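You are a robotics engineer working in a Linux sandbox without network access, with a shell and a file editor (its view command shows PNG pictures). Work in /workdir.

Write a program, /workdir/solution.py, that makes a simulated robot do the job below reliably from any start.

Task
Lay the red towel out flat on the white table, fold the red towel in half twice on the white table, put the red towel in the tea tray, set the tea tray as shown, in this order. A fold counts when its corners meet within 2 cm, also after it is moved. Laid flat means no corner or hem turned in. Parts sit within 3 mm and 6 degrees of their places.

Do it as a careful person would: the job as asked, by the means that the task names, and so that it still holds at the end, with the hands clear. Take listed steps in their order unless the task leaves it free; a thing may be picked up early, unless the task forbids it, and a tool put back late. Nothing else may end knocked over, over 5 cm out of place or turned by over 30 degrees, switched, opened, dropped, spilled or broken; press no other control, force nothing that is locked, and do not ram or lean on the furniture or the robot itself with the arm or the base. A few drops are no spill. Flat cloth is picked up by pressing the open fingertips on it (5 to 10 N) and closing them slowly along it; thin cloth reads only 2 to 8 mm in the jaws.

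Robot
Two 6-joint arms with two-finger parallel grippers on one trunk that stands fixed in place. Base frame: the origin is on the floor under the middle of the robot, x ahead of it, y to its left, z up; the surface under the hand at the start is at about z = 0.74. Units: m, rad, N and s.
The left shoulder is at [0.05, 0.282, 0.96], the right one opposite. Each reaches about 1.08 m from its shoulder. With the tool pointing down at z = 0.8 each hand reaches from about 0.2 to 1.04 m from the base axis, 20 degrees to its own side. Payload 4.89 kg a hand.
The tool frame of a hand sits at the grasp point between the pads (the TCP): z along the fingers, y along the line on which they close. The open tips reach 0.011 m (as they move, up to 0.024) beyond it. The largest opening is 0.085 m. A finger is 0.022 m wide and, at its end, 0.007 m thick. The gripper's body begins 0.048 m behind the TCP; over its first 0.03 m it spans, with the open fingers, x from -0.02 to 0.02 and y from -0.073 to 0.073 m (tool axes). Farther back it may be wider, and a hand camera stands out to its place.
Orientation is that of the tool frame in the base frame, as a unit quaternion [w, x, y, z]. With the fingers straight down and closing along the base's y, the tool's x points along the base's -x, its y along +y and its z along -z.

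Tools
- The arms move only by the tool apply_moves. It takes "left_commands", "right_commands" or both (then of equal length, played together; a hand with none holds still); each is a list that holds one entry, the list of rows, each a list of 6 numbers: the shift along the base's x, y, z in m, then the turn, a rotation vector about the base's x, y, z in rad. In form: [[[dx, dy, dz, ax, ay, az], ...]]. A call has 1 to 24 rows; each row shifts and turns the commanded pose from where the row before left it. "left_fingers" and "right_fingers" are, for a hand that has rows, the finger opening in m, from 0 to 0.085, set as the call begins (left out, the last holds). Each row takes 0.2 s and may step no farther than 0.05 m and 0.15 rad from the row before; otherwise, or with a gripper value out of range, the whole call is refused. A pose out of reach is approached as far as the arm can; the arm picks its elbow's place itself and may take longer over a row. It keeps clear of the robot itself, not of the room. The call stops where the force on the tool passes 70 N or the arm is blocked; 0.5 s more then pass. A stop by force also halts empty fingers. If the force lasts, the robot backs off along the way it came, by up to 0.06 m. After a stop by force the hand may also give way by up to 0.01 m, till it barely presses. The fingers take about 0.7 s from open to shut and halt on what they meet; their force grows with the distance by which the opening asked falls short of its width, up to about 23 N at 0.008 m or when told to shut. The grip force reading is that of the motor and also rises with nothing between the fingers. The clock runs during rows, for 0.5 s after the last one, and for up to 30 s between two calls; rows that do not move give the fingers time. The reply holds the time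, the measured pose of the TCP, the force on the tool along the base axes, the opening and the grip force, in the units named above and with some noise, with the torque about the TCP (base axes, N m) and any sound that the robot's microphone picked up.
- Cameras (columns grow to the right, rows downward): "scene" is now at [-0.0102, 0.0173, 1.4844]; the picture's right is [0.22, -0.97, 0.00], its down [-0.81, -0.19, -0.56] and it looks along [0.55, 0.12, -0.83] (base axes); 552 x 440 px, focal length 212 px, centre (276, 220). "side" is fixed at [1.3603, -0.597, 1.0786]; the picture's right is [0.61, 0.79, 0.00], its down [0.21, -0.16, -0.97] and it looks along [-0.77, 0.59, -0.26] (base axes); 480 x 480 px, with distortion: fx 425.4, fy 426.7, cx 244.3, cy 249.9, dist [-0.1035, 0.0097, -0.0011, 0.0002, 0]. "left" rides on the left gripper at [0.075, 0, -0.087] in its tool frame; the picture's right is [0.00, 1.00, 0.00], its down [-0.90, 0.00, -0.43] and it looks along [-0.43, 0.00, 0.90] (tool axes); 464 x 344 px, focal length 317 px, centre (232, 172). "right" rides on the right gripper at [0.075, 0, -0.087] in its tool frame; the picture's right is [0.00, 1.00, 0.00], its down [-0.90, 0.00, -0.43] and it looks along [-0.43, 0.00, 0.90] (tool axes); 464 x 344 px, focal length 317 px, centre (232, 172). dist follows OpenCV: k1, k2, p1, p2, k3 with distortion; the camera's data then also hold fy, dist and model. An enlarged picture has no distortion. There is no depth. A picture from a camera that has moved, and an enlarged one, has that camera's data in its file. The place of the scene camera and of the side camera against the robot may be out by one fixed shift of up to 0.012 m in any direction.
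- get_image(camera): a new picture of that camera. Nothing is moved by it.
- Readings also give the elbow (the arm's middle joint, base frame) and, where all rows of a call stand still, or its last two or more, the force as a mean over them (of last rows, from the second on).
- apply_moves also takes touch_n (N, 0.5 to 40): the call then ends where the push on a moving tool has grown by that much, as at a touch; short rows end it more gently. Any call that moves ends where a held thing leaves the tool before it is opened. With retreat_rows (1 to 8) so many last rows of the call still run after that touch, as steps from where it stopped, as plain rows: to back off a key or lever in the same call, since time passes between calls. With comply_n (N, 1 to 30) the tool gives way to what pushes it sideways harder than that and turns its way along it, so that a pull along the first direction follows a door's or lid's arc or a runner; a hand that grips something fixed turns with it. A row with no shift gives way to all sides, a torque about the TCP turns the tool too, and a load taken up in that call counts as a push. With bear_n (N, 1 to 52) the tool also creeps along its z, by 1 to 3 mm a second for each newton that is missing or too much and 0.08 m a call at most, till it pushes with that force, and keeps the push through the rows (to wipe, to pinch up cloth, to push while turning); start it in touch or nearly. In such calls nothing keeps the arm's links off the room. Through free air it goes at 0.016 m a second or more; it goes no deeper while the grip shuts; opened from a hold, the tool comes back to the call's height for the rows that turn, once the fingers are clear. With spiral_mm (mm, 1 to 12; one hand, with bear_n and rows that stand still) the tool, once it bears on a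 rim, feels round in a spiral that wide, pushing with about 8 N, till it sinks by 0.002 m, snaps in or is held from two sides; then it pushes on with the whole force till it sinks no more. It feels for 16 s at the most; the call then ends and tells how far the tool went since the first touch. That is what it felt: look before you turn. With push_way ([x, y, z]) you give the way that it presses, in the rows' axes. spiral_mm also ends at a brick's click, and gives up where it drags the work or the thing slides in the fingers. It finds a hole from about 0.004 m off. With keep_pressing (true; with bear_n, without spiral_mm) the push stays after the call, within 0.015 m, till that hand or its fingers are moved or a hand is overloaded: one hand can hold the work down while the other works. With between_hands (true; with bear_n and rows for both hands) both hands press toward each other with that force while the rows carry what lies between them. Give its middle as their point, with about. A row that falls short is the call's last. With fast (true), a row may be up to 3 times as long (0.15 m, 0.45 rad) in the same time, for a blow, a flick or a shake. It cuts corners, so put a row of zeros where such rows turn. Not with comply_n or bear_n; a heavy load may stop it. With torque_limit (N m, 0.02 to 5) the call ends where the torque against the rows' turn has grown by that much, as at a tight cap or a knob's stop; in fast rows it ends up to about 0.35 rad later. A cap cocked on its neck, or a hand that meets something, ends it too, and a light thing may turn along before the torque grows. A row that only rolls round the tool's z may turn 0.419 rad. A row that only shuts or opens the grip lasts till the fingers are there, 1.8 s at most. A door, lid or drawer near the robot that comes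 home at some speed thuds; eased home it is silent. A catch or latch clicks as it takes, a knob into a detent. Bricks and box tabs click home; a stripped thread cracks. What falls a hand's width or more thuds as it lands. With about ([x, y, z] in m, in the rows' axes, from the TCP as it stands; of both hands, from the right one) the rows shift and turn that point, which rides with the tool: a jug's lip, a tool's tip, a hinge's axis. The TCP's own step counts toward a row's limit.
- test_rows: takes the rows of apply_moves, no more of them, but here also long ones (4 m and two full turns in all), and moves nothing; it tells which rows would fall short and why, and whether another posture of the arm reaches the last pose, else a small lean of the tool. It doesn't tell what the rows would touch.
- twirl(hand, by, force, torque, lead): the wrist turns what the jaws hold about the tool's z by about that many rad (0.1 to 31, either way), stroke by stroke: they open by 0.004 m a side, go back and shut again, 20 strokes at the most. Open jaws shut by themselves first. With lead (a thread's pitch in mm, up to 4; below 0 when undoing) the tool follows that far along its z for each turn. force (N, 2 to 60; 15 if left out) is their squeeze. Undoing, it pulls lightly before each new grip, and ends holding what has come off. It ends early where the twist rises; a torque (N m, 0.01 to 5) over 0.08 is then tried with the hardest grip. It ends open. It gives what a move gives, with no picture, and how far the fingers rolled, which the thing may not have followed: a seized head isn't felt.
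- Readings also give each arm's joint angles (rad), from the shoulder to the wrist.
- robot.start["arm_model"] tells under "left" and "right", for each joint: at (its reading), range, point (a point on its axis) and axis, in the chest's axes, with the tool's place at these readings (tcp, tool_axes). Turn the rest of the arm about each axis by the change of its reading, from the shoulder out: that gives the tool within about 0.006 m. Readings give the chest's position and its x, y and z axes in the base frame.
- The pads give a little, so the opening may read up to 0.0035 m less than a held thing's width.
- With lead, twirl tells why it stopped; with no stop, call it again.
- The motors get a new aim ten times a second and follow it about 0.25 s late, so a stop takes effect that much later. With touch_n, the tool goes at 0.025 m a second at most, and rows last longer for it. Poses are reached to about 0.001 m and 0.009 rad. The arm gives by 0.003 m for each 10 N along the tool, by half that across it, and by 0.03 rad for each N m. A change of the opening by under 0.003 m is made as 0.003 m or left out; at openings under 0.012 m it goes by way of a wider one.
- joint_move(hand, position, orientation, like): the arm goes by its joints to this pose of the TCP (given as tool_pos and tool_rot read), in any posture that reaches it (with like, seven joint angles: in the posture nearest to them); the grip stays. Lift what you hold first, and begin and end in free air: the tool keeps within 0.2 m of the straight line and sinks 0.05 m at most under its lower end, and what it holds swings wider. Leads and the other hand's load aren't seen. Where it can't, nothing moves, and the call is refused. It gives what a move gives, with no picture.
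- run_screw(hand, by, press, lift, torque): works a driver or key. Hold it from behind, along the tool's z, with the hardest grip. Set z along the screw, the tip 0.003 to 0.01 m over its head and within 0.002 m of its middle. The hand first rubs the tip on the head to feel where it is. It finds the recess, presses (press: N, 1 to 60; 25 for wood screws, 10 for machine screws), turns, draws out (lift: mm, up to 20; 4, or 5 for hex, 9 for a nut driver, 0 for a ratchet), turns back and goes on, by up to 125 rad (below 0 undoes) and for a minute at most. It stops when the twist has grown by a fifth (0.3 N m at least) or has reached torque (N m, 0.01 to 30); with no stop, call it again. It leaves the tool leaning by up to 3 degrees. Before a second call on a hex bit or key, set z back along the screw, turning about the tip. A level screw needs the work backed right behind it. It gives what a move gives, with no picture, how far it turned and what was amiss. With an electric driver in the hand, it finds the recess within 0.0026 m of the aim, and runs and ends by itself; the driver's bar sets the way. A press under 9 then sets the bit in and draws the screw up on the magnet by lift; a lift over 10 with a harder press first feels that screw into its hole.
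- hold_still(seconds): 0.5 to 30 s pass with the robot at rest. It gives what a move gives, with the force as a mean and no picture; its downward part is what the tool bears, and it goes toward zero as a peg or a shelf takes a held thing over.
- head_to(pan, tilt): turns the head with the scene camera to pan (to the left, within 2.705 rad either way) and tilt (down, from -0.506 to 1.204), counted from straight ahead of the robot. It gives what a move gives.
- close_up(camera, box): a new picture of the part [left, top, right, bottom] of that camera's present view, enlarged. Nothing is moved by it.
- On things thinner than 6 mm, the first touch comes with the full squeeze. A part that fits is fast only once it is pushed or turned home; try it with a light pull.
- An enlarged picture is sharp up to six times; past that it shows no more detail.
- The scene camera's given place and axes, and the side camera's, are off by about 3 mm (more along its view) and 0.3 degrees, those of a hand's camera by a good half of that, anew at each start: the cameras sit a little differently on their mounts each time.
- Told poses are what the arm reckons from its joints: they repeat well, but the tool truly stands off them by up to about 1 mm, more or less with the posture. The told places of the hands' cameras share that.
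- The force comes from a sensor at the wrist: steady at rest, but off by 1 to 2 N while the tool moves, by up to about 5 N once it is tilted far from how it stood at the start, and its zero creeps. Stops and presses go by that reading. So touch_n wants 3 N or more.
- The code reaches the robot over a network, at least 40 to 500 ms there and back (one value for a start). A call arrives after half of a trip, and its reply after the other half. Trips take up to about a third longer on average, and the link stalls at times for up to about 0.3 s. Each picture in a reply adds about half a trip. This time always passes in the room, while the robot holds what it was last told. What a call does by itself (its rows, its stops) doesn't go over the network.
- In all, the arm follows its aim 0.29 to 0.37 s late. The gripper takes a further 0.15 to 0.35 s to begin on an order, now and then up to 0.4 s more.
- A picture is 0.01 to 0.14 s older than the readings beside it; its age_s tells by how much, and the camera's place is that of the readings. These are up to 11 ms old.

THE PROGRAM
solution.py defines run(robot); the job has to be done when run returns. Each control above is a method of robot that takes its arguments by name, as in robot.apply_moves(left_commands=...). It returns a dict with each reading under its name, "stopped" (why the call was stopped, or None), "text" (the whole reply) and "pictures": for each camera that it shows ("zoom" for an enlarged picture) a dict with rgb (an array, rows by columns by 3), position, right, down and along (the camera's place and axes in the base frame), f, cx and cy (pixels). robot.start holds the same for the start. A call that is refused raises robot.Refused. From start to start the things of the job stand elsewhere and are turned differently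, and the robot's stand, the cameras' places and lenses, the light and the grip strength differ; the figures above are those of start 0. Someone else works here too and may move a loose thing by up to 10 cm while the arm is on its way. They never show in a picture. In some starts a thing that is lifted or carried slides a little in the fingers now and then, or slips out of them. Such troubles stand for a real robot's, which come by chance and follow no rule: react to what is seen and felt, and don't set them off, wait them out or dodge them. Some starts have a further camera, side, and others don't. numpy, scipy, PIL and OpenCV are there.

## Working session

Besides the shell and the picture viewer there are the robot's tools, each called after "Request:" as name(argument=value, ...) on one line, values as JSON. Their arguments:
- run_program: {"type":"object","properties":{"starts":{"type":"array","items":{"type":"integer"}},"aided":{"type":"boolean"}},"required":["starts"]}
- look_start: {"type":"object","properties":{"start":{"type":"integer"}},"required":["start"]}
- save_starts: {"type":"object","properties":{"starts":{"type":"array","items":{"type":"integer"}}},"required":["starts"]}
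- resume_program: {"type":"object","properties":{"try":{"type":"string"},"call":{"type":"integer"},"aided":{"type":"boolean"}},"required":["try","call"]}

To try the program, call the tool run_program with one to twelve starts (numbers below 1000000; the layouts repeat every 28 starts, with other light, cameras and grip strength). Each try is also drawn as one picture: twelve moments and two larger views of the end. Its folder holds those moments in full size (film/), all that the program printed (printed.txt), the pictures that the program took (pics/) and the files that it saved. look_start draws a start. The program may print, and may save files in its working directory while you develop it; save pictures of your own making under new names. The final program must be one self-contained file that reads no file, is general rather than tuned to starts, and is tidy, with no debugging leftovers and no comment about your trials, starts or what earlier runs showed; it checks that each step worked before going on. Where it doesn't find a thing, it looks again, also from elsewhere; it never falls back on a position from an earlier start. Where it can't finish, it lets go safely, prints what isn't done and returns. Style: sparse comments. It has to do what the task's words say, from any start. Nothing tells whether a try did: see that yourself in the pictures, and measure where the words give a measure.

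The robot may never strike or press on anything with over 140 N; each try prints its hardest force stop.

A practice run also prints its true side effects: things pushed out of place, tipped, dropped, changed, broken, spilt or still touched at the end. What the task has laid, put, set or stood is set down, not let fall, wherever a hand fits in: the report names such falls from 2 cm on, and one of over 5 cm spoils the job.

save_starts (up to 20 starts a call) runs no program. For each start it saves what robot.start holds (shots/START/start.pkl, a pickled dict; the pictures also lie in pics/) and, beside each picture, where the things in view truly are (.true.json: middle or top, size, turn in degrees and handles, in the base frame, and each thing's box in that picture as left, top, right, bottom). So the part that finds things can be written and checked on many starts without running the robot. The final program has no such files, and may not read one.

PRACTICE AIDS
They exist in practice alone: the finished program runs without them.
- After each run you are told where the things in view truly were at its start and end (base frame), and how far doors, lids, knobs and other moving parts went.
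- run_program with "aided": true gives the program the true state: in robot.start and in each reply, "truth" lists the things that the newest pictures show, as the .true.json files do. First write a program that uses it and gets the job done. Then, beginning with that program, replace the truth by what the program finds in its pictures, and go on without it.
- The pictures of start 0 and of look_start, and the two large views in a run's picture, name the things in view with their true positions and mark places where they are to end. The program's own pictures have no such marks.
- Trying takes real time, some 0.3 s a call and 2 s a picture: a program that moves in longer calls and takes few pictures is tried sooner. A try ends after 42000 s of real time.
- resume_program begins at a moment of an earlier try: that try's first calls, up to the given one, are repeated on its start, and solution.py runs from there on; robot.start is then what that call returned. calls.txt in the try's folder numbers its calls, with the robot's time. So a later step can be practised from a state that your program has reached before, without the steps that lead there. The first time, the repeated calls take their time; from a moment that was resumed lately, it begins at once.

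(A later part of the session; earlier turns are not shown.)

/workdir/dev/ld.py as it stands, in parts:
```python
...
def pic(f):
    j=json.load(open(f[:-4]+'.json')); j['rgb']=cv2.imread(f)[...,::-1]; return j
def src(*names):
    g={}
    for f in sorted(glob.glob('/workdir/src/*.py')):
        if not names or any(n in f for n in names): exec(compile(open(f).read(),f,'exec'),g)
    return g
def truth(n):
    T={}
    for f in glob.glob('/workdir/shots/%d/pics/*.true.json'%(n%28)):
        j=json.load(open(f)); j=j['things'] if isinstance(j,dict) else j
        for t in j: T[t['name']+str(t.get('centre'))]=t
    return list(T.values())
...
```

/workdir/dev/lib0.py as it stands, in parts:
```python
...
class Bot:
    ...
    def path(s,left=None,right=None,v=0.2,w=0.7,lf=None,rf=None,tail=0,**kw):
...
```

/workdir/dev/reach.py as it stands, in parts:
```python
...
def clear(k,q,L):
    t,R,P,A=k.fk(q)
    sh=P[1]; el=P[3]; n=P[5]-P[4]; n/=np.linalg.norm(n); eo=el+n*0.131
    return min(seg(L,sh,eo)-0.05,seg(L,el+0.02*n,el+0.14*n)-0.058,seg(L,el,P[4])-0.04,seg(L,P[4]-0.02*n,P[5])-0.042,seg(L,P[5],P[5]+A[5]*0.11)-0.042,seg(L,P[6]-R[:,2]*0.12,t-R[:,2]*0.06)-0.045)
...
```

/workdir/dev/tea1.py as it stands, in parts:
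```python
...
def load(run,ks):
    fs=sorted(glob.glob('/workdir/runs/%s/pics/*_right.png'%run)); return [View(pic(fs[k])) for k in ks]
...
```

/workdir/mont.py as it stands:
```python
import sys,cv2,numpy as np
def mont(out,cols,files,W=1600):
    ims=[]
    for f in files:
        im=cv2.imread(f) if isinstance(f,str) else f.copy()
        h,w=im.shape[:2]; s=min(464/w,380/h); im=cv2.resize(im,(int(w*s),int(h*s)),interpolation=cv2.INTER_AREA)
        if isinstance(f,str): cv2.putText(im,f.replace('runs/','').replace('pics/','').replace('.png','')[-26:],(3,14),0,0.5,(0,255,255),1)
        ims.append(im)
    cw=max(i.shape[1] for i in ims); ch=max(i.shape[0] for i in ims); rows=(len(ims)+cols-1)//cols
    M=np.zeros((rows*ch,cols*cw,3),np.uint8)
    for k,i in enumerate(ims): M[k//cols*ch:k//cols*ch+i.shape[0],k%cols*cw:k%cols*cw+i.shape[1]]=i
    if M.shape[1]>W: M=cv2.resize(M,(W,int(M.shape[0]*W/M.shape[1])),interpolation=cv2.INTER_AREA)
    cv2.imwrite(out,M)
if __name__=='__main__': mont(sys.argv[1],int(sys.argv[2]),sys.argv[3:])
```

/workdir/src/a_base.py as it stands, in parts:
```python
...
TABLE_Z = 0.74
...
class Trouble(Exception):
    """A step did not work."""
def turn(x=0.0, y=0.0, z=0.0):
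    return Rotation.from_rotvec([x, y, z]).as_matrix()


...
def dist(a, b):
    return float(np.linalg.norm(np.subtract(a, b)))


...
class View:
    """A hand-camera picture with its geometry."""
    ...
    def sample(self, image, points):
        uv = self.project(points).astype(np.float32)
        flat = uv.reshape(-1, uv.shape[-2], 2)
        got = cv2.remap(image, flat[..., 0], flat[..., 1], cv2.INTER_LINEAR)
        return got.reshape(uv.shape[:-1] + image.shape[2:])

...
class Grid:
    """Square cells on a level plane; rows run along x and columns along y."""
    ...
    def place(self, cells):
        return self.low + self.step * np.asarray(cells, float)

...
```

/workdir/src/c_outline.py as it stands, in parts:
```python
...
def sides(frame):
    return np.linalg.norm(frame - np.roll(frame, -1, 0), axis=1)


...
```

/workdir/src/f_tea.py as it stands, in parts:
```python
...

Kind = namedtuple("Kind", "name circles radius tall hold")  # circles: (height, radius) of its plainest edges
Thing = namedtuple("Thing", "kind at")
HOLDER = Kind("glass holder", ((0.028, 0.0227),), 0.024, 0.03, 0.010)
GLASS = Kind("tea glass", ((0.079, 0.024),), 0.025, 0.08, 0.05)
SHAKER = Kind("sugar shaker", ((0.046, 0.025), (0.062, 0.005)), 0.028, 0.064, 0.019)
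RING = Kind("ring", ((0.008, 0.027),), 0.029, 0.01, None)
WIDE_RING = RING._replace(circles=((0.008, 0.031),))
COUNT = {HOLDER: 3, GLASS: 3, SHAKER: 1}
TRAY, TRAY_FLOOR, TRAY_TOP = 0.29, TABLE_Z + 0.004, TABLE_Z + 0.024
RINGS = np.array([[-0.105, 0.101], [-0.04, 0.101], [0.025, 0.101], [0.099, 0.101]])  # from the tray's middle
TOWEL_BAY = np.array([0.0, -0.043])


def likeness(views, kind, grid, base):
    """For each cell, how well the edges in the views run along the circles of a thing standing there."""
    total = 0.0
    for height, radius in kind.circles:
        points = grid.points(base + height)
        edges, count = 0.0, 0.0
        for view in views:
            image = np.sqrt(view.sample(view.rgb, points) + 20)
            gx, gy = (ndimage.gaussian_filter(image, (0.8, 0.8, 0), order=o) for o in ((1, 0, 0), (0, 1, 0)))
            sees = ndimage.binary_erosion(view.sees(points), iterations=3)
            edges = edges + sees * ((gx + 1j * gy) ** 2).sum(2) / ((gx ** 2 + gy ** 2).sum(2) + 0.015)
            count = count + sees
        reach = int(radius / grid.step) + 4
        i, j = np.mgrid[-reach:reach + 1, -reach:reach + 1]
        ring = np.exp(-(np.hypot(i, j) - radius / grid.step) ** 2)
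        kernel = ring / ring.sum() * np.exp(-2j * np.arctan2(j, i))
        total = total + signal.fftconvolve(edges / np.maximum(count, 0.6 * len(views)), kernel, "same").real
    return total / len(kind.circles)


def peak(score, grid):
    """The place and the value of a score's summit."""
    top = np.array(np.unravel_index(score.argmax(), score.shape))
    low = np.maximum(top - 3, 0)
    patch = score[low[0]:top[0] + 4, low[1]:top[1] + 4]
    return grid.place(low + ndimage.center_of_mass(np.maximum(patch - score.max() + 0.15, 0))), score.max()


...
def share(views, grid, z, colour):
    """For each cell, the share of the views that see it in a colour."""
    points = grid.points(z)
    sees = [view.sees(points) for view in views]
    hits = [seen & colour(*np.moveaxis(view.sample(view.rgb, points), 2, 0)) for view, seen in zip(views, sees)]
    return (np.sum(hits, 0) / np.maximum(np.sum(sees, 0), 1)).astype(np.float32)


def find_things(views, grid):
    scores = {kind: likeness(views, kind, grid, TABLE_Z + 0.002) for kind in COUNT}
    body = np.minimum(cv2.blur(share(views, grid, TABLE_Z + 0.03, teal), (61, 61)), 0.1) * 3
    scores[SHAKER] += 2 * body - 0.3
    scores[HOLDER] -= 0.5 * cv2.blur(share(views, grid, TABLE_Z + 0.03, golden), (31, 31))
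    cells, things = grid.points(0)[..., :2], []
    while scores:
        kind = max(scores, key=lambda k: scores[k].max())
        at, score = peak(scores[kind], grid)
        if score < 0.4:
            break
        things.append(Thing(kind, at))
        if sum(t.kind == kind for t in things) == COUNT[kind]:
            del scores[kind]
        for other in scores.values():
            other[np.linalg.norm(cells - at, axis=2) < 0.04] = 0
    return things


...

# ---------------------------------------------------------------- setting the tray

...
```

```bash
cd /workdir; cat src/e_fold.py; cat dev/hook.py; cat dev/r8.py dev/r9.py; cat dev/tea1.py dev/ld.py; cat brief.sh om.sh sv.sh
```

```text
# ---------------------------------------------------------------- folding

JUT = 0.035  # how far the folded towel is pushed over the table's edge
CREASE = 0.042  # opening for pinching up the first crease


def ends(frame):
    """The middles of a frame's right and left sides."""
    return (frame[0] + frame[1]) / 2, (frame[2] + frame[3]) / 2


class Folder(Towel):
    def close_view(self, at, height=0.44):
        """The outline of the folded towel, from straight above."""
        self.arms.travel({"left": self.park(), "right": viewpoint("right", at, height)}, 0.9, fingers=OPEN, rest=1)
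        return Outline([self.arms.look("right")], CLOTH_Z + 0.002)

    def fold_lengthwise(self, shape):
        """Pinch up both ends of the long middle line, and lay the two halves down as one."""
        arms = self.arms
        right, left = ends(shape.frame())
        half = dist(left, right) / 2 - 0.022

        def bar(middle, z, angle=np.pi / 2, tilt=0.0):
            return {hand: pose(middle + SIDE[hand] * half * heading(angle), z, angle - np.pi * (hand == "right"),
                               (tilt, 0.35 * (hand == "left"))) for hand in HANDS}

        def carry(steps, **options):
            self.carry({hand: [step[hand] for step in steps] for hand in HANDS}, 0.12, **options)

        spots = bar((left + right) / 2, CLOTH_Z, bearing(left - right))
        arms.travel({hand: shifted(p, z=0.1) for hand, p in spots.items()}, 0.88, fingers=CREASE)
        if len(self.pinch(spots, CREASE, 8)) < 2:
            raise Trouble("the crease could not be pinched")
        length = (SHORT - CREASE) / 2
        end = np.array([self.near + 0.045 + CREASE / 2, self.mid])
        path = drape(pose(end, CLOTH_Z + 0.013), -X, length, 0.06)
        top = CLOTH_Z + length + 0.03
        carry([{hand: shifted(p, z=top - CLOTH_Z) for hand, p in spots.items()}, bar(path[0][:2], top, tilt=0.3)], rest=4)
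        carry([bar(p[:2], p[2], tilt=tilt) for p, tilt in zip(path, np.linspace(0.3, 0.5, len(path)))])
        arms.grip(HANDS, 0.02, 3)
        arms.shift(HANDS, -0.035 * X, 0.05, speed=0.1)
        return self.inspect(self.close_view(end + 0.5 * length * X))

    def push(self, start, end):
        """Press on the folded towel with open fingers and move it along the table."""
        arms = self.arms
        arms.travel({"left": self.park(), "right": shifted(start, z=0.04)}, 0.86, fingers=OPEN)
        arms.move({"right": shifted(start, z=0.003)}, 0.06)
        arms.grip(["right"], OPEN, 4, bear_n=3)
        way = end - start
        count = int(max(np.linalg.norm(way[:2]) / 0.008, abs(way[3]) / 0.07)) + 1
        arms.play({"right": [[way[0] / count, way[1] / count, 0, 0, 0, way[3] / count]] * count}, bear_n=3)
        arms.shift(["right"], z=0.08)

    def slide_out(self, shape):
        """Slide the towel till its right end juts over the table's edge."""
        end = ends(shape.frame())[0]
        by = (self.edge - JUT - end[1]) * Y
        spot = pose(end + 0.07 * Y, CLOTH_Z - 0.008, np.pi / 2)
        self.push(spot, shifted(spot, by))
        return self.close_view(shape.middle + by)

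    def take_end(self, shape):
        """Take the jutting end by its faces; tells where the fingertips are."""
        arms = self.arms
        right, left = ends(shape.frame())
        way = unit(left - right)
        at = right + way * (self.edge - 0.004 - right[1]) / way[1]
        yaw = bearing(way) - np.pi / 2
        jaws = pose(at, TABLE_Z + 0.003, yaw, 1.4 * way)
        arms.move({"right": [pose(at - 0.1 * way, 0.9, yaw, 0.8 * way), shifted(jaws, -0.08 * way)]}, fingers=0.07)
        arms.move({"right": jaws}, 0.08)
        arms.grip(["right"], 0.0, 5)
        self.holding(["right"])
        return at

    def left_end(self, near):
        """The middle of the strip's left end and the way it points, as the left hand sees them."""
        self.arms.move({"left": viewpoint("left", near, 0.3, -0.8)}, rest=1)
        mask = Outline([self.arms.look("left")], CLOTH_Z + 0.002).mask
        frame = Shape(mask & (TOP.y > TOP.y[mask.any(0)].max() - 0.11), "towel").frame()
        return ends(frame)[1], unit(left_of(frame[2] - frame[3]) + ends(frame)[1] - ends(frame)[0])

    def fold_crosswise(self, shape):
        """Take the strip's right end, draw the strip to the edge and lay that end on the other."""
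        arms = self.arms
        length = dist(*ends(shape.frame()))
        shape = self.slide_out(shape)
        end = ends(shape.frame())[1]
        at = self.take_end(shape)
        clamped, way = length - dist(at, end), unit(end - at)
        end = end - way * (end[1] - self.edge - length / 2 - 0.035)

        def over(back, up, lean):
            return pose(end - back * way, CLOTH_Z + up, bearing(way) - np.pi / 2, lean * way)

        free, half, last = length - clamped, length / 2, clamped + 0.006
        self.carry({"right": [over(free, 0.02, 1.35), over(free - 0.04, 0.07, 0.9), over(free - 0.12, 0.14, 0.4)]}, 0.1)
        end, way = self.left_end(end)
        end = end + 0.003 * X
        arms.move({"left": self.park()})
        self.carry({"right": [over(half, half - clamped - 0.01, -0.1), over(0.15, 0.12, -0.6),
                              over(last + 0.04, 0.06, -0.8), over(last, 0.035, -0.8)]}, 0.1)
        self.carry({"right": over(last, 0.012, -0.8)}, 0.06)
        arms.grip(["right"], 0.022, 3)
        arms.shift(["right"], 0.05 * way, 0.055, speed=0.08)
        return self.close_view(end - way * half / 2)

    def put_in(self, shape, middle, angle, floor):
        """Lay the folded towel in the tray, whose long way is at an angle."""
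        arms = self.arms
        x = self.take_end(self.slide_out(shape))[0]
        length, way = LONG / 2 - JUT, heading(angle)
        top = floor + length + 0.05
        self.carry({"right": [pose((x, self.edge + out), TABLE_Z + up, 0.0, (0, lean)) for out, up, lean in
                              ((0.0, 0.03, 1.3), (0.03, 0.1, 1.0), (0.09, 0.17, 0.5), (0.14, top - TABLE_Z, 0.0))]}, 0.12)
        path = drape(pose(middle + (LONG / 4 - JUT) * way, floor + 0.014, angle + np.pi / 2), way, length, 0.07)
        self.carry({"right": shifted(path[0], z=top - path[0][2])}, 0.15, rest=4)
        self.carry({"right": [p + pose((0, 0), 0, lean=-tilt * way)
                              for p, tilt in zip(path, np.linspace(0.0, 0.7, len(path)))]}, 0.1)
        arms.grip(["right"], 0.022, 3)
        arms.shift(["right"], 0.05 * way, 0.055, speed=0.08)


# ======== development hook
import time as _t, pickle as _pk, functools as _ft, traceback as _tb
_LOG=open('log.txt','w'); _T0=_t.time(); _S={'n':0,'truth':None,'calls':0,'depth':0}
def log(*a): print('[%4d c%d t%d]'%(_t.time()-_T0,_S['calls'],_S.get('time',0)),*a,file=_LOG,flush=True)
def _f(v):
    if isinstance(v,Corner): return 'C(%.3f,%.3f in%.2f a%d)'%(*v.at,bearing(v.inward),np.degrees(v.angle))
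    if isinstance(v,Shape): return 'O(%.3f)'%(v.area/0.135)
    if isinstance(v,dict): return '{'+', '.join('%s:%s'%(str(k)[0],_f(x)) for k,x in v.items())+'}'
    if isinstance(v,np.ndarray): return str(np.round(v,3).tolist()) if v.size<13 else 'arr'
    if isinstance(v,(list,tuple)): return '['+', '.join(_f(x) for x in v)+']'
    if isinstance(v,float): return '%.4g'%v
    return str(v)[:60]
def _towel():
    for t in _S['truth'] or []:
        if t['name']=='red towel': return t
def _tt(t):
    c=np.array(t['own_corners']); d=np.linalg.norm(c-np.roll(c,-1,0),axis=1)
    return 'TRUE %s sides %s top %s open %s'%(t['own_corners'],(d*1000).astype(int).tolist(),t['top_z'],t['lies_open'])
_call=Arms.call
def _c(self,tool,**a):
    r=_call(self,tool,**a); _S['calls']+=1; _S['time']=self.now['time']; _S['arms']=self
    if r.get('truth'): _S['truth']=r['truth']
    if r.get('stopped') and 'as much as was asked' not in r['stopped']: log('   stop:',r['stopped'][:110])
    return r
Arms.call=_c
def _wrap(cls,name,args=True,truth=False,width=False,side=False):
    f=getattr(cls,name)
    @_ft.wraps(f)
    def w(self,*a,**k):
        if args: log('>',name,*[_f(x) for x in a])
        try: r=f(self,*a,**k)
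        except Trouble as e:
            log('!',name,e); raise
        arms=_S.get('arms')
        if side and SIDECAM and 'side' in arms.robot.start.get('pictures',{'side':1}):
            try: arms.call('get_image',camera='side')
            except Trouble: pass
        t=_towel()
        if r is not None or truth or width:
            log('<',name,_f(r) if r is not None else '', 'w %.4f %.4f'%(arms.width('left'),arms.width('right')) if width else '', _tt(t) if truth and t else '')
        return r
    setattr(cls,name,w)
SIDECAM=False
_oi=Outline.__init__
def _o(self,*a,**k):
    _oi(self,*a,**k)
    P=TOP.points(CLOTH_Z)[::2,::2]; im=np.zeros(P.shape,np.uint8)
    for v in self.views:
        s=v.sees(P); im[s]=np.clip(v.sample(v.rgb,P)[s][:,::-1],0,255)
    im[tuple((self.cells//2).T)]=(0,255,0)
    c=lambda p:tuple(int(round(a)) for a in ((np.array(p[:2])-TOP.low)/TOP.step/2)[::-1])
    t=_towel()
    for i,m in enumerate(t['own_corners'] if t else []): cv2.circle(im,c(m),3,[(0,0,0),(255,0,0),(255,0,255),(0,200,255)][i],-1)
    x0=0.22 if self.middle[0]<0.6 else 0.6
    (a,b),(d,e)=c((x0,-0.38)),c((x0+0.5,0.28)); im=np.ascontiguousarray(im[b:e,a:d][::-1,::-1])
    cv2.putText(im,'c%d v%d %.2f/%s ch%.2f'%(_S['calls'],len(self.views),self.area/0.135,t and t['lies_open'],self.changed),(3,14),0,0.45,(0,255,255),1)
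    _S['n']+=1; cv2.imwrite('o_%03d_%s.png'%(_S['n'],len(self.views)),im)
Outline.__init__=_o
for _n in ('survey','inspect','left_view'): _wrap(Towel,_n,args=False,truth=True)
for _n in ('open_out','lay_by_far_hem','lay_by_near_hem','let_go'): _wrap(Towel,_n)
_wrap(Towel,'pinch',width=True); _wrap(Towel,'stretch',args=False,truth=True,side=True,width=True)
_wrap(Towel,'best_hem',args=False)
_ins=Towel.inspect
def _ins2(self,shape):
    shape=_ins(self,shape); fr=shape.frame(); t=_towel()
    log('FLAT' if self.is_flat(shape) else 'notflat','sides',_f((sides(fr)*1000).round()),'dents',_f(shape.dents(fr)*1000//1),'sp',_f(shape.dents(shape.spread())*1000//1),[round(float(a.angle),2) for a in shape.corners(15,2.3)])
    return shape
Towel.inspect=_ins2
_wrap(Towel,'untuck'); _wrap(Towel,'smooth')
def _corn():
    w=_towel()
    if not w: return ''
    c=np.array(w['own_corners']); D=np.linalg.norm(c[:,None]-c[None],axis=2)
    return 'top %s '%w['top_z']+'D '+' '.join('%d'%(1000*D[i,j]) for i,j in((0,3),(1,2),(0,1),(2,3),(0,2),(1,3)))
def said(label,shape):
    fr=shape.frame(); log(label,'at',_f(fr[0]),'sides',_f((sides(fr)*1000).round()),'dents',_f(shape.dents(fr)*1000//1),_corn(),_cs())
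def peek(t,label='',side=True):
    a=t.arms
    if side and 'side' in SIDES: a.call('get_image',camera='side')
    else: a.call('get_image',camera='right')
    w=_towel()
    if w:
        c=np.array(w['own_corners']); D=np.linalg.norm(c[:,None]-c[None],axis=2)
        log('PEEK',label,'w %.4f %.4f'%(a.width('left'),a.width('right')),w['own_corners'],'top',w['top_z'],'d03 %d d12 %d d01 %d d23 %d d02 %d d13 %d'%tuple(1000*D[i,j] for i,j in((0,3),(1,2),(0,1),(2,3),(0,2),(1,3))))
SIDES=['side']
def C(t,label,cam='right'):
    t.arms.call('get_image',camera=cam); c=np.array(_towel()['own_corners'])
    log('%-10s'%label,'w %.4f %.4f'%(t.arms.width('left'),t.arms.width('right')),' '.join('(%d,%d,%d)'%tuple(np.round((p-[0,0,0.74])*1000)) for p in c),'top',_towel()['top_z'])
    return c
def _cs():
    w=_towel()
    return ' '.join('(%d,%d,%d)'%tuple(np.round((np.array(p)-[0,0,0.74])*1000)) for p in w['own_corners']) if w else ''
def zoom(t,p,half,name):
    a=t.arms; v=View(a.call('get_image',camera='side')['pictures']['side']); u=v.project(np.array([p]))[0]
    r=a.call('close_up',camera='side',box=[int(u[0]-half),int(u[1]-half),int(u[0]+half),int(u[1]+half)])
    _S['n']+=1; cv2.imwrite('z_%03d_%s.png'%(_S['n'],name),cv2.resize(np.asarray(r['pictures']['zoom']['rgb'])[...,::-1],(250,250),interpolation=cv2.INTER_AREA))
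def _near(kind,at):
    c=[t for t in _S['truth'] or [] if kind.name in t['name']]
    if not c: return ''
    t=min(c,key=lambda t:dist(t['centre'][:2],at)); return 'err(%.1f,%.1f) z%.3f t%s'%(*(1000*(at-t['centre'][:2])),t['foot_top_z'][0],t['tilt'])
if 'TeaSet' in globals():
    _pk0=peak
    def peak(s,g):
        r=_pk0(s,g); _S['sc']=_S.get('sc',[])+[round(float(r[1]),2)]; return r
    _pp=TeaSet.pinpoint
    def _pp2(self,kind,at,base,yaw):
        try: r=_pp(self,kind,at,base,yaw)
        except Trouble as e: log('! pin',e,_S['sc'][-1],_near(kind,at)); raise
        log('pin',kind.name,'(%.4f,%.4f) moved %.1f yaw %.1f sc'%(*r,1000*dist(r,at),yaw),_S['sc'][-1],_near(kind,r)); return r
    TeaSet.pinpoint=_pp2
    _sv=TeaSet.survey
    def _sv2(self,*a):
        _S['sc']=[]
        try: _sv(self,*a)
        except Trouble as e: log('! TEA survey',e); raise
        log('TEA tray',_f(self.middle),'%.3f'%self.angle,''.join(t.kind.name.split()[1][0] for t in self.things),_S['sc'])
        log('   ',[_near(t.kind,t.at) for t in self.things])
    TeaSet.survey=_sv2
    _sd=TeaSet.set_down
    def _sd2(self,kind,at,base,rim,yaw):
        r=_sd(self,kind,at,base,rim,yaw); a=self.arms; p=a.pose('right')
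        log('down',r,'lack %.1f off %s'%(1000*(p[2]-kind.hold-base),_f((1000*(p[:2]-at)).round(1))),'F',_f(a.force('right')),'w',a.width('right')); return r
    TeaSet.set_down=_sd2
    _wrap(TeaSet,'bring',args=False); _wrap(TeaSet,'pick',args=False,width=True)
    _call1=Arms.call
    def _c1(self,tool,**a):
        r=_call1(self,tool,**a)
        if 'spiral_mm' in a: log('SPIRAL',r['stopped'],r['text'][:200].replace('\n',' '))
        return r
    Arms.call=_c1
def run(robot):
    arms=Arms(robot); t=Folder(arms); t.survey()
    tea=TeaSet(arms,t.edge)
    try: tea.set_tray(); log('TEA DONE',_f(tea.bias*1000))
    except Trouble as e: log('END',e)
    tea.take_stock()
def run(robot):
    arms=Arms(robot); t=Folder(arms); t.survey(); e=t.edge; log('edge',e)
    arms.travel({"left": pose((0.85, 0.3), 1.1, lean=(0.3, 0))}, 0.9, fingers=OPEN)
    for x,y,z in ((0.58,0.45,0.99),(0.48,0.45,0.99),(0.39,0.45,0.99),(0.3,0.45,0.99),(0.38,0.3,1.03),(0.5,0.3,1.03)):
        arms.travel({"right": pose((x,e+y),z,-1.35,(0,0.12))}, 0.95, fingers=OPEN, rest=1); arms.look('right')
import sys; sys.path.insert(0,'/workdir/dev')
from ld import *
globals().update(src())
def load(run,ks):
    fs=sorted(glob.glob('/workdir/runs/%s/pics/*_right.png'%run)); return [View(pic(fs[k])) for k in ks]
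if __name__=='__main__':
  rows=[]
  for run,ks,e in(('058_start2',(2,3,4),-0.331),('058_start0',(-9,-8,-7),-0.281)):
    V=load(run,ks); grid=Grid((0.2,e),(0.8,e+0.58),0.001)
    m=share(V,grid,TRAY_TOP,golden)
    rows.append(np.hstack([cv2.resize(np.clip(v.rgb[...,::-1],0,255).astype(np.uint8),(400,296)) for v in V]+[cv2.resize(cv2.cvtColor((m.T[::-1]*255).astype(np.uint8),8),(306,296))]))
  cv2.imwrite('v/m1.png',np.vstack(rows))
import json,glob,cv2,numpy as np,sys
sys.path.insert(0,'/workdir')
from mont import mont
def pic(f):
    j=json.load(open(f[:-4]+'.json')); j['rgb']=cv2.imread(f)[...,::-1]; return j
def src(*names):
    g={}
    for f in sorted(glob.glob('/workdir/src/*.py')):
        if not names or any(n in f for n in names): exec(compile(open(f).read(),f,'exec'),g)
    return g
def truth(n):
    T={}
    for f in glob.glob('/workdir/shots/%d/pics/*.true.json'%(n%28)):
        j=json.load(open(f)); j=j['things'] if isinstance(j,dict) else j
        for t in j: T[t['name']+str(t.get('centre'))]=t
    return list(T.values())
def draw(g,o,box=None,marks=(),label=''):
    TOP=g['TOP']; P=TOP.points(0.742); im=np.zeros(P.shape,np.uint8)
    for v in o.views:
        s=v.sees(P); im[s]=np.clip(v.sample(v.rgb,P)[s][:,::-1],0,255)
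    im[tuple(o.cells.T)]=(0,255,0)
    c=lambda p:tuple(int(round(a)) for a in ((np.array(p[:2])-TOP.low)/TOP.step)[::-1])
    for k in o.corners():
        cv2.line(im,c(k.at),c(k.at+0.028*k.inward),(255,0,0),2); cv2.putText(im,'%d'%np.degrees(k.angle),c(k.at),0,0.5,(255,0,0),1)
    for m in marks: cv2.circle(im,c(m),4,(0,0,0),1)
    (a,b),(d,e)=c(box[0] if box else (0.62,-0.35)),c(box[1] if box else (1.1,0.27))
    im=np.ascontiguousarray(im[b:e,a:d][::-1,::-1]); cv2.putText(im,label,(3,16),0,0.6,(0,255,255),2)
    return im
#!/bin/bash
for d in runs/$1_start*; do echo "## ${d#*start}"; grep -E "PARAM|flat|FLAT|> lay_by|> open|> untuck|> smooth|> let_go|! |FOLD|SLID|END|IN |TEA" $d/log.txt | sed -E 's/^\[ *[0-9]* (c[0-9]*) t[0-9]*\]/\1/; s/> lay_by_//; s/\.0([],])/\1/g; s/, /,/g; s/(untuck .).*,.*,.*\] /\1 /; s/ O\([0-9.]*\)//; s/Pinch.*inset=//; s/ \[[0-9.,]*\]$//; s/notflat sides/no/; s/ dents / /; s/ sp \[[0-9,]*\]//; s/ None//; s/ at \[[^]]*\] sides//' | cut -c1-130 | tr '\n' '|'; echo; done
#!/bin/bash
# om.sh cols files... : montage of small outline drawings
python3 - "$@" <<'PY'
import sys,cv2,numpy as np,re
cols=int(sys.argv[1]); ims=[]
for f in sys.argv[2:]:
    im=cv2.imread(f)
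    if im.shape[0]>260: s=250/im.shape[0]; im=cv2.resize(im,None,fx=s,fy=s,interpolation=cv2.INTER_AREA)
    b=np.zeros((250,336,3),np.uint8); im=im[:250,:336]; b[:im.shape[0],:im.shape[1]]=im
    cv2.putText(b,re.sub(r'runs/|pics/|start|\.png','',f),(3,244),0,0.45,(0,255,255),1); ims.append(b)
while len(ims)%cols: ims.append(np.zeros_like(ims[0]))
cv2.imwrite('v/m1.png',np.vstack([np.hstack(ims[i:i+cols]) for i in range(0,len(ims),cols)]))
PY
#!/bin/bash
# sv.sh run nside nright : montage of the last side and right pictures
python3 - "$@" <<'PY'
import glob,cv2,numpy as np,sys
r=sys.argv[1]; n=int(sys.argv[2]); m=int(sys.argv[3])
f=(sorted(glob.glob('/workdir/runs/%s/pics/*side.png'%r))[-n:] if n else [])+(sorted(glob.glob('/workdir/runs/%s/pics/*right.png'%r))[-m:] if m else [])
ims=[cv2.imread(x) for x in f]
ims=[cv2.resize(i[100:,:] if i.shape[0]==480 else i,(400,310)) for i in ims]
while len(ims)%3: ims.append(ims[0]*0)
cv2.imwrite('/workdir/v/m1.png',np.vstack([np.hstack(ims[i:i+3]) for i in range(0,len(ims),3)]))
PY
```

View /workdir/start0/pics/000_scene.png

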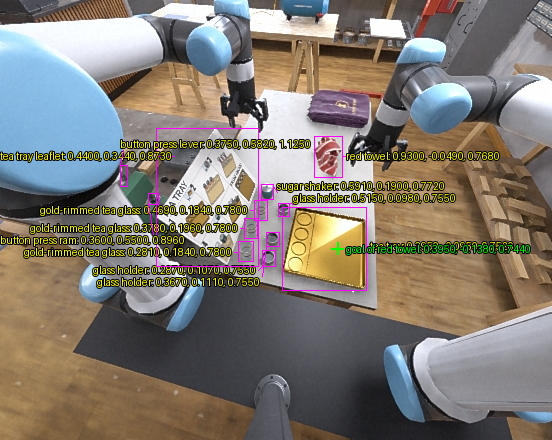

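```bash
cd /workdir; cat > dev/tea2.py <<'EOF'
import sys; sys.path.insert(0,'/workdir/dev')
from tea1 import *
rows=[]
for n in (2,9,25):
    V=load('059_start%d'%n,range(2,8))
    rows.append(np.hstack([cv2.resize(np.clip(v.rgb[...,::-1],0,255).astype(np.uint8),(400,296)) for v in (V[0],V[2],V[4])]))
cv2.imwrite('v/m1.png',np.vstack(rows))
for n in (2,9):
    for t in truth(n):
        print(n,t['name'],t.get('centre'),t.get('tilt'),t.get('size'))
EOF
python3 dev/tea2.py
```

```text
2 red towel [0.93, -0.099, 0.768] None None
2 white table None None [1.32, 0.72]
2 tea tray None None [0.28, 0.194]
2 glass holder [0.251, 0.057, 0.755] 0 [0.048, 0.048, 0.03]
2 gold-rimmed tea glass [0.256, 0.137, 0.78] 0 [0.05, 0.048, 0.08]
2 glass holder [0.344, 0.059, 0.755] 0 [0.048, 0.048, 0.03]
2 gold-rimmed tea glass [0.34, 0.137, 0.78] 0 [0.05, 0.048, 0.08]
2 glass holder [0.415, 0.14, 0.755] 0 [0.048, 0.048, 0.03]
2 gold-rimmed tea glass [0.523, 0.148, 0.78] 0 [0.05, 0.048, 0.08]
2 sugar shaker [0.516, 0.071, 0.772] 0 [0.056, 0.056, 0.064]
2 hex nut [0.686, 0.458, 0.809] 0 [0.022, 0.022, 0.01]
2 hex nut [0.642, 0.46, 0.809] 0 [0.022, 0.022, 0.01]
2 hex nut [0.686, 0.495, 0.809] 0 [0.022, 0.022, 0.01]
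2 hex nut [0.64, 0.493, 0.809] 0 [0.022, 0.022, 0.01]
2 fixings tray [0.66, 0.52, 0.82] 0 [0.2, 0.13, 0.04]
2 hex nut [0.685, 0.53, 0.809] 0 [0.022, 0.022, 0.01]
9 red towel [0.93, -0.099, 0.768] None None
9 white table None None [1.32, 0.72]
9 tea tray None None [0.28, 0.194]
9 glass holder [0.273, 0.043, 0.755] 0 [0.048, 0.048, 0.03]
9 gold-rimmed tea glass [0.544, 0.14, 0.78] 0 [0.05, 0.048, 0.08]
9 glass holder [0.271, 0.129, 0.755] 0 [0.048, 0.048, 0.03]
9 gold-rimmed tea glass [0.391, 0.078, 0.762] 87 [0.05, 0.048, 0.08]
9 glass holder [0.449, 0.065, 0.755] 0 [0.048, 0.048, 0.03]
9 gold-rimmed tea glass [0.448, 0.141, 0.781] 5 [0.05, 0.048, 0.08]
9 sugar shaker [0.547, 0.061, 0.772] 0 [0.056, 0.056, 0.064]
9 tea tray leaflet [0.502, 0.335, 0.875] 71 [0.42, 0.193, 0.265]
9 tea tray [0.395, -0.145, 0.752] 0 [0.29, 0.29, 0.024]
9 button press ram [0.36, 0.5, 0.896] None None
9 button press lever [0.375, 0.532, 1.125] None None
9 upholstery button [0.52, 0.54, 0.806] 0 [0.028, 0.028, 0.012]
9 fixings tray [0.662, 0.524, 0.82] 0 [0.2, 0.13, 0.04]
```

View /workdir/v/m1.png

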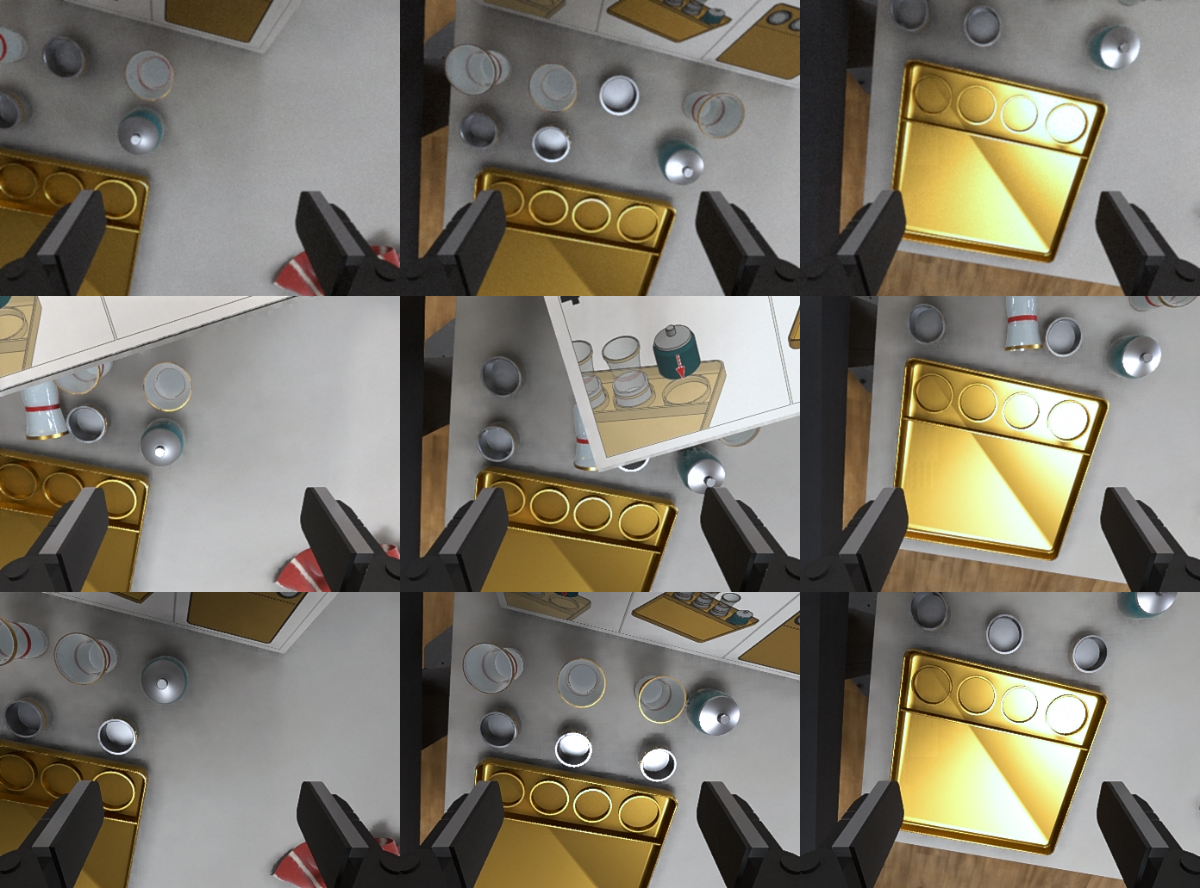

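```bash
cd /workdir; cat > dev/tea3.py <<'EOF'
import sys; sys.path.insert(0,'/workdir/dev')
from tea1 import *
def like(views, circles, grid, base, sig=0.8, eps=0.015, chan=None, w=1.0):
    total = 0.0
    for height, radius in circles:
        points = grid.points(base + height)
        edges, count = 0.0, 0.0
        for view in views:
            image = np.sqrt(view.sample(view.rgb, points) + 20)
            if chan is not None: image = image @ chan
            gx, gy = (ndimage.gaussian_filter(image, (sig, sig, 0), order=o) for o in ((1, 0, 0), (0, 1, 0)))
            sees = ndimage.binary_erosion(view.sees(points), iterations=3)
            edges = edges + sees * ((gx + 1j * gy) ** 2).sum(2) / ((gx ** 2 + gy ** 2).sum(2) + eps)
            count = count + sees
        reach = int(radius / grid.step) + 4
        i, j = np.mgrid[-reach:reach + 1, -reach:reach + 1]
        ring = np.exp(-((np.hypot(i, j) - radius / grid.step)/w) ** 2)
        kernel = ring / ring.sum() * np.exp(-2j * np.arctan2(j, i))
        total = total + signal.fftconvolve(edges / np.maximum(count, 2), kernel, "same").real
    return total / len(circles)
DATA={}
for n in (2,12,17,21,25,27,4):
    e=-0.331 if n in (2,9,12,17) else -0.281
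    DATA[n]=(load('059_start%d'%n,(2,3,4,5,6)),Grid((0.2,e),(0.75,e+0.56),0.001),truth(n),e)
def ev(name,f,label):
    out=[]
    for n,(V,grid,T,e) in DATA.items():
        s=f(V,grid); cells=grid.points(0)[...,:2]; far=np.ones(s.shape,bool); tr=[]; er=[]
        for t in T:
            if name in t['name']:
                d=np.linalg.norm(cells-t['centre'][:2],axis=2); far&=d>0.02
                k=np.unravel_index(np.where(d<0.01,s,-9).argmax(),s.shape); tr.append(s[k]); er.append(d[k])
        tray=(cells[...,1]<e+0.335)&(cells[...,0]<0.545)
        out.append('%.2f/%.2f/%.2f'%(min(tr),s[far&~tray].max(),s[far&tray].max()))
    print('%-22s'%label,' '.join(out),flush=True)
if __name__=='__main__':
    b=TABLE_Z+0.001
    ev('tea glass',lambda V,g:like(V,((0.079,0.024),),g,b),'glass')
    ev('tea glass',lambda V,g:like(V,((0.079,0.024),),g,b,eps=0.005),'glass eps.005')
    ev('tea glass',lambda V,g:like(V,((0.079,0.024),),g,b,eps=0.005,sig=1.1,w=1.4),'glass eps.005 s1.1')
    ev('tea glass',lambda V,g:like(V,((0.078,0.024),),g,b,eps=0.002,sig=1.1,w=1.4,chan=np.array([[.5],[.3],[-.8]])),'glass yellow')
    for h,r in ((0.048,0.019),(0.045,0.018),(0.042,0.018),(0.002,0.0185),(0.002,0.017),(0.008,0.016)):
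        ev('tea glass',lambda V,g:like(V,((h,r),),g,b,eps=0.005,sig=1.1,w=1.4),'glass %s %s'%(h,r))
    ev('holder',lambda V,g:like(V,HOLDER.circles,g,b),'holder')
    ev('holder',lambda V,g:like(V,HOLDER.circles,g,b,eps=0.005,sig=1.1,w=1.4),'holder s')
    ev('shaker',lambda V,g:like(V,SHAKER.circles,g,b),'shaker')
    ev('shaker',lambda V,g:like(V,SHAKER.circles,g,b,eps=0.005,sig=1.1,w=1.4),'shaker s')
EOF
time python3 dev/tea3.py
```

```text
glass                  0.81/0.35/0.39 0.81/0.31/0.35 0.84/0.39/0.35 0.81/0.37/0.32 0.83/0.31/0.36 0.80/0.37/0.34 0.79/0.40/0.38
glass eps.005          0.84/0.37/0.40 0.83/0.34/0.36 0.86/0.41/0.37 0.83/0.40/0.33 0.85/0.31/0.37 0.82/0.41/0.35 0.82/0.43/0.39
glass eps.005 s1.1     0.82/0.37/0.42 0.81/0.35/0.37 0.83/0.42/0.38 0.81/0.39/0.34 0.83/0.34/0.37 0.80/0.41/0.35 0.79/0.44/0.41
glass yellow           0.70/0.23/0.29 0.72/0.20/0.30 0.74/0.24/0.32 0.70/0.25/0.31 0.75/0.24/0.31 0.71/0.22/0.26 0.71/0.22/0.32
glass 0.048 0.019      0.62/0.52/0.46 0.67/0.55/0.44 0.58/0.53/0.45 0.69/0.47/0.45 0.68/0.52/0.46 0.62/0.45/0.44 0.58/0.55/0.46
glass 0.045 0.018      0.61/0.52/0.45 0.66/0.53/0.42 0.60/0.54/0.43 0.67/0.47/0.43 0.66/0.49/0.44 0.68/0.42/0.44 0.60/0.51/0.44
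glass 0.042 0.018      0.63/0.54/0.48 0.65/0.52/0.43 0.62/0.58/0.46 0.66/0.49/0.44 0.64/0.53/0.46 0.66/0.44/0.45 0.61/0.52/0.45
glass 0.002 0.0185     0.46/0.67/0.51 0.57/0.65/0.56 0.50/0.67/0.53 0.53/0.66/0.60 0.53/0.63/0.56 0.53/0.62/0.58 0.51/0.67/0.54
glass 0.002 0.017      0.42/0.68/0.49 0.51/0.65/0.52 0.43/0.69/0.48 0.50/0.65/0.51 0.50/0.62/0.49 0.53/0.64/0.54 0.47/0.65/0.48
glass 0.008 0.016      0.36/0.71/0.46 0.47/0.65/0.45 0.42/0.70/0.44 0.47/0.67/0.47 0.49/0.66/0.46 0.47/0.67/0.49 0.46/0.69/0.44
holder                 0.76/0.51/0.67 0.80/0.51/0.63 0.86/0.59/0.68 0.83/0.48/0.64 0.84/0.49/0.63 0.75/0.53/0.68 0.79/0.45/0.67
holder s               0.78/0.54/0.72 0.82/0.52/0.67 0.88/0.64/0.71 0.85/0.53/0.69 0.85/0.54/0.69 0.77/0.57/0.73 0.81/0.51/0.72
shaker                 0.71/0.30/0.35 0.68/0.34/0.34 0.79/0.31/0.33 0.67/0.30/0.35 0.67/0.32/0.35 0.61/0.32/0.31 0.63/0.33/0.34
shaker s               0.69/0.34/0.35 0.63/0.41/0.32 0.77/0.39/0.36 0.64/0.34/0.35 0.62/0.35/0.36 0.59/0.37/0.33 0.59/0.35/0.35
real	0m40.210s
user	0m35.977s
sys	0m3.872s
```

```bash
cd /workdir; python3 - <<'EOF'
import re
s=open('src/f_tea.py').read()
s=s.replace("np.maximum(count, 0.6 * len(views))","np.maximum(count, min(2, len(views)))")
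a=s.index("def find_things(views, grid):"); b=s.index("# ---------------------------------------------------------------- setting the tray")
s=s[:a]+'''def beyond_tray(offsets, angle):
    """How far outside the tray's rim places lie, given from its middle."""
    return abs(offsets @ turn(z=angle)[:2, :2]).max(-1) - TRAY / 2


def find_tray(views, grid):
    """The middle of the golden square and the bearing of one of its sides."""
    gold = share(views, grid, TRAY_TOP - 0.003, golden)
    reach = int(0.75 * TRAY / grid.step)
    offsets = np.moveaxis(np.mgrid[-reach:reach + 1, -reach:reach + 1], 0, -1) * grid.step

    def fit(angle):
        out = beyond_tray(offsets, angle)
        band = -np.sign(out) * (abs(out) < 0.008)
        return *peak(signal.fftconvolve(gold, 2 * band / abs(band).sum(), "same"), grid), angle

    angle = max(map(fit, np.linspace(-0.8, 0.8, 33)), key=lambda f: f[1])[2]
    middle, score, angle = max(map(fit, angle + np.linspace(-0.04, 0.04, 9)), key=lambda f: f[1])
    if score < 0.35:
        raise Trouble("the tray is not in sight")
    return middle, angle


def find_things(views, grid, middle, angle):
    cells = grid.points(0)[..., :2]
    on_tray = beyond_tray(cells - middle, angle) < 0
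    scores = {kind: np.where(on_tray, likeness(views, kind, grid, kind.seated), likeness(views, kind, grid, TABLE_Z))
              for kind in (GLASS, SHAKER, HOLDER)}
    scores[SHAKER] += np.minimum(cv2.blur(share(views, grid, TABLE_Z + 0.03, teal), (61, 61)), 0.05) * 4 - 0.1
    scores[HOLDER] -= 0.5 * cv2.blur(share(views, grid, TABLE_Z + 0.03, golden), (31, 31))
    things = []
    for kind, score in scores.items():
        for _ in range(COUNT[kind]):
            for other in things:
                score[np.linalg.norm(cells - other.at, axis=2) < 0.04] = 0
            if score.max() > 0.52:
                things.append(Thing(kind, peak(score, grid)[0]))
    return things


'''+s[b:]
s=s.replace('''Kind = namedtuple("Kind", "name circles radius tall hold")  # circles: (height, radius) of its plainest edges
Thing = namedtuple("Thing", "kind at")
HOLDER = Kind("glass holder", ((0.028, 0.0227),), 0.024, 0.03, 0.010)
GLASS = Kind("tea glass", ((0.079, 0.024),), 0.025, 0.08, 0.05)
SHAKER = Kind("sugar shaker", ((0.046, 0.025), (0.062, 0.005)), 0.028, 0.064, 0.019)
RING = Kind("ring", ((0.008, 0.027),), 0.029, 0.01, None)
''','''TRAY, TRAY_FLOOR, TRAY_TOP = 0.29, TABLE_Z + 0.004, TABLE_Z + 0.024
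# circles: height and radius of its plainest edges; hold: the fingertips' height on it; seated: its foot's z in place
Kind = namedtuple("Kind", "name circles radius tall hold seated")
Thing = namedtuple("Thing", "kind at")
HOLDER = Kind("glass holder", ((0.028, 0.0227),), 0.024, 0.03, 0.010, TRAY_FLOOR)
GLASS = Kind("tea glass", ((0.079, 0.024),), 0.025, 0.08, 0.05, TRAY_FLOOR + 0.005)
SHAKER = Kind("sugar shaker", ((0.046, 0.025), (0.062, 0.005)), 0.028, 0.064, 0.019, TRAY_FLOOR)
RING = Kind("ring", ((0.008, 0.027),), 0.029, 0.01, None, TRAY_FLOOR)
''').replace('''COUNT = {HOLDER: 3, GLASS: 3, SHAKER: 1}
TRAY, TRAY_FLOOR, TRAY_TOP = 0.29, TABLE_Z + 0.004, TABLE_Z + 0.024
''','''COUNT = {HOLDER: 3, GLASS: 3, SHAKER: 1}
''')
s=s.replace('''    top = np.array(np.unravel_index(score.argmax(), score.shape))
    low = np.maximum(top - 3, 0)
    patch = score[low[0]:top[0] + 4, low[1]:top[1] + 4]
    return grid.place(low + ndimage.center_of_mass(np.maximum(patch - score.max() + 0.15, 0))), score.max()
''','''    top = np.array(np.unravel_index(score.argmax(), score.shape))
    low = np.maximum(top - 3, 0)
    patch = score[low[0]:top[0] + 4, low[1]:top[1] + 4]
    return grid.place(low + ndimage.center_of_mass(np.maximum(patch - score.max() + 0.15, 0))), float(score.max())
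''')
open('src/f_tea.py','w').write(s)
EOF
cat > dev/tea4.py <<'EOF'
import sys,time; sys.path.insert(0,'/workdir/dev')
import ld; from ld import *
G=src(); globals().update(G)
def load(run,ks):
    fs=sorted(glob.glob('/workdir/runs/%s/pics/*_right.png'%run)); return [View(pic(fs[k])) for k in ks]
pk=G['peak']; SC=[]
def peak2(s,g):
    r=pk(s,g); SC.append(round(r[1],2)); return r
G['peak']=peak2
for run,ks in [('059_start%d'%n,(2,3,4,5,6)) for n in (2,12,17,21,25,27,4,9)]+[('058_start0',(-9,-8,-7))]:
    n=int(run.split('start')[1]); e=-0.331 if n in (2,9,12,17) else -0.281
    V=load(run,ks); t0=time.time(); SC.clear()
    m,a=find_tray(V,Grid((0.15,e-0.05),(0.8,e+0.56),0.002)); sc=max(SC); SC.clear(); t1=time.time()
    th=find_things(V,Grid((0.2,e),(0.8,e+0.58),0.001),m,a)
    T=truth(n); er=[]
    for t in th:
        c=min([q['centre'][:2] for q in T if t.kind.name in q['name']],key=lambda c:dist(c,t.at)); er.append('%s%.0f'%(t.kind.name.split()[1][0],1000*dist(c,t.at)))
    print(run,np.round(1000*(m-[0.395,e+0.186]),1),'%.3f'%a,sc,er,SC,'%.1f %.1f'%(t1-t0,time.time()-t1))
EOF
python3 dev/tea4.py
```

```text
059_start2 [0.8 1.3] 0.000 0.55 ['g1', 'g1', 'g2', 's3', 'h1', 'h1', 'h2'] [0.88, 0.87, 0.81, 0.79, 0.85, 0.82, 0.77] 0.5 3.4
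059_start12 [-1.   3.2] -0.010 0.5 ['g1', 'g0', 'g1', 's0', 'h0', 'h1', 'h1'] [0.85, 0.83, 0.83, 0.79, 0.84, 0.83, 0.81] 0.4 3.4
059_start17 [-1.4  4.1] 0.000 0.49 ['g2', 'g2', 'g2', 's2', 'h3', 'h3', 'h3'] [0.85, 0.85, 0.82, 0.86, 0.9, 0.86, 0.86] 0.3 3.2
059_start21 [-0.   3.5] 0.000 0.54 ['g1', 'g1', 'g1', 's0', 'h1', 'h2', 'h2'] [0.86, 0.85, 0.82, 0.78, 0.87, 0.85, 0.85] 0.4 3.5
059_start25 [-1.2  3.3] 0.000 0.54 ['g1', 'g2', 'g2', 's2', 'h2', 'h2', 'h3'] [0.86, 0.84, 0.83, 0.71, 0.91, 0.87, 0.84] 0.4 3.5
059_start27 [0.  6.1] -0.010 0.61 ['g3', 'g3', 'g2', 's2', 'h3', 'h4', 'h4'] [0.84, 0.84, 0.82, 0.75, 0.84, 0.81, 0.76] 0.4 3.5
059_start4 [-3.3  3.4] 0.000 0.63 ['g3', 'g3', 'g2', 's2', 'h3', 'h3', 'h3'] [0.87, 0.81, 0.8, 0.72, 0.88, 0.85, 0.79] 0.3 3.6
059_start9 [2.9 0.8] 0.000 0.53 ['s4', 'h3', 'h1', 'h2'] [0.72, 0.81, 0.78, 0.64] 0.3 3.2
058_start0 [-1.5  3.2] 0.020 0.61 ['g183', 'g190', 'g176', 's210'] [0.91, 0.77, 0.64, 0.96] 0.3 2.3
```

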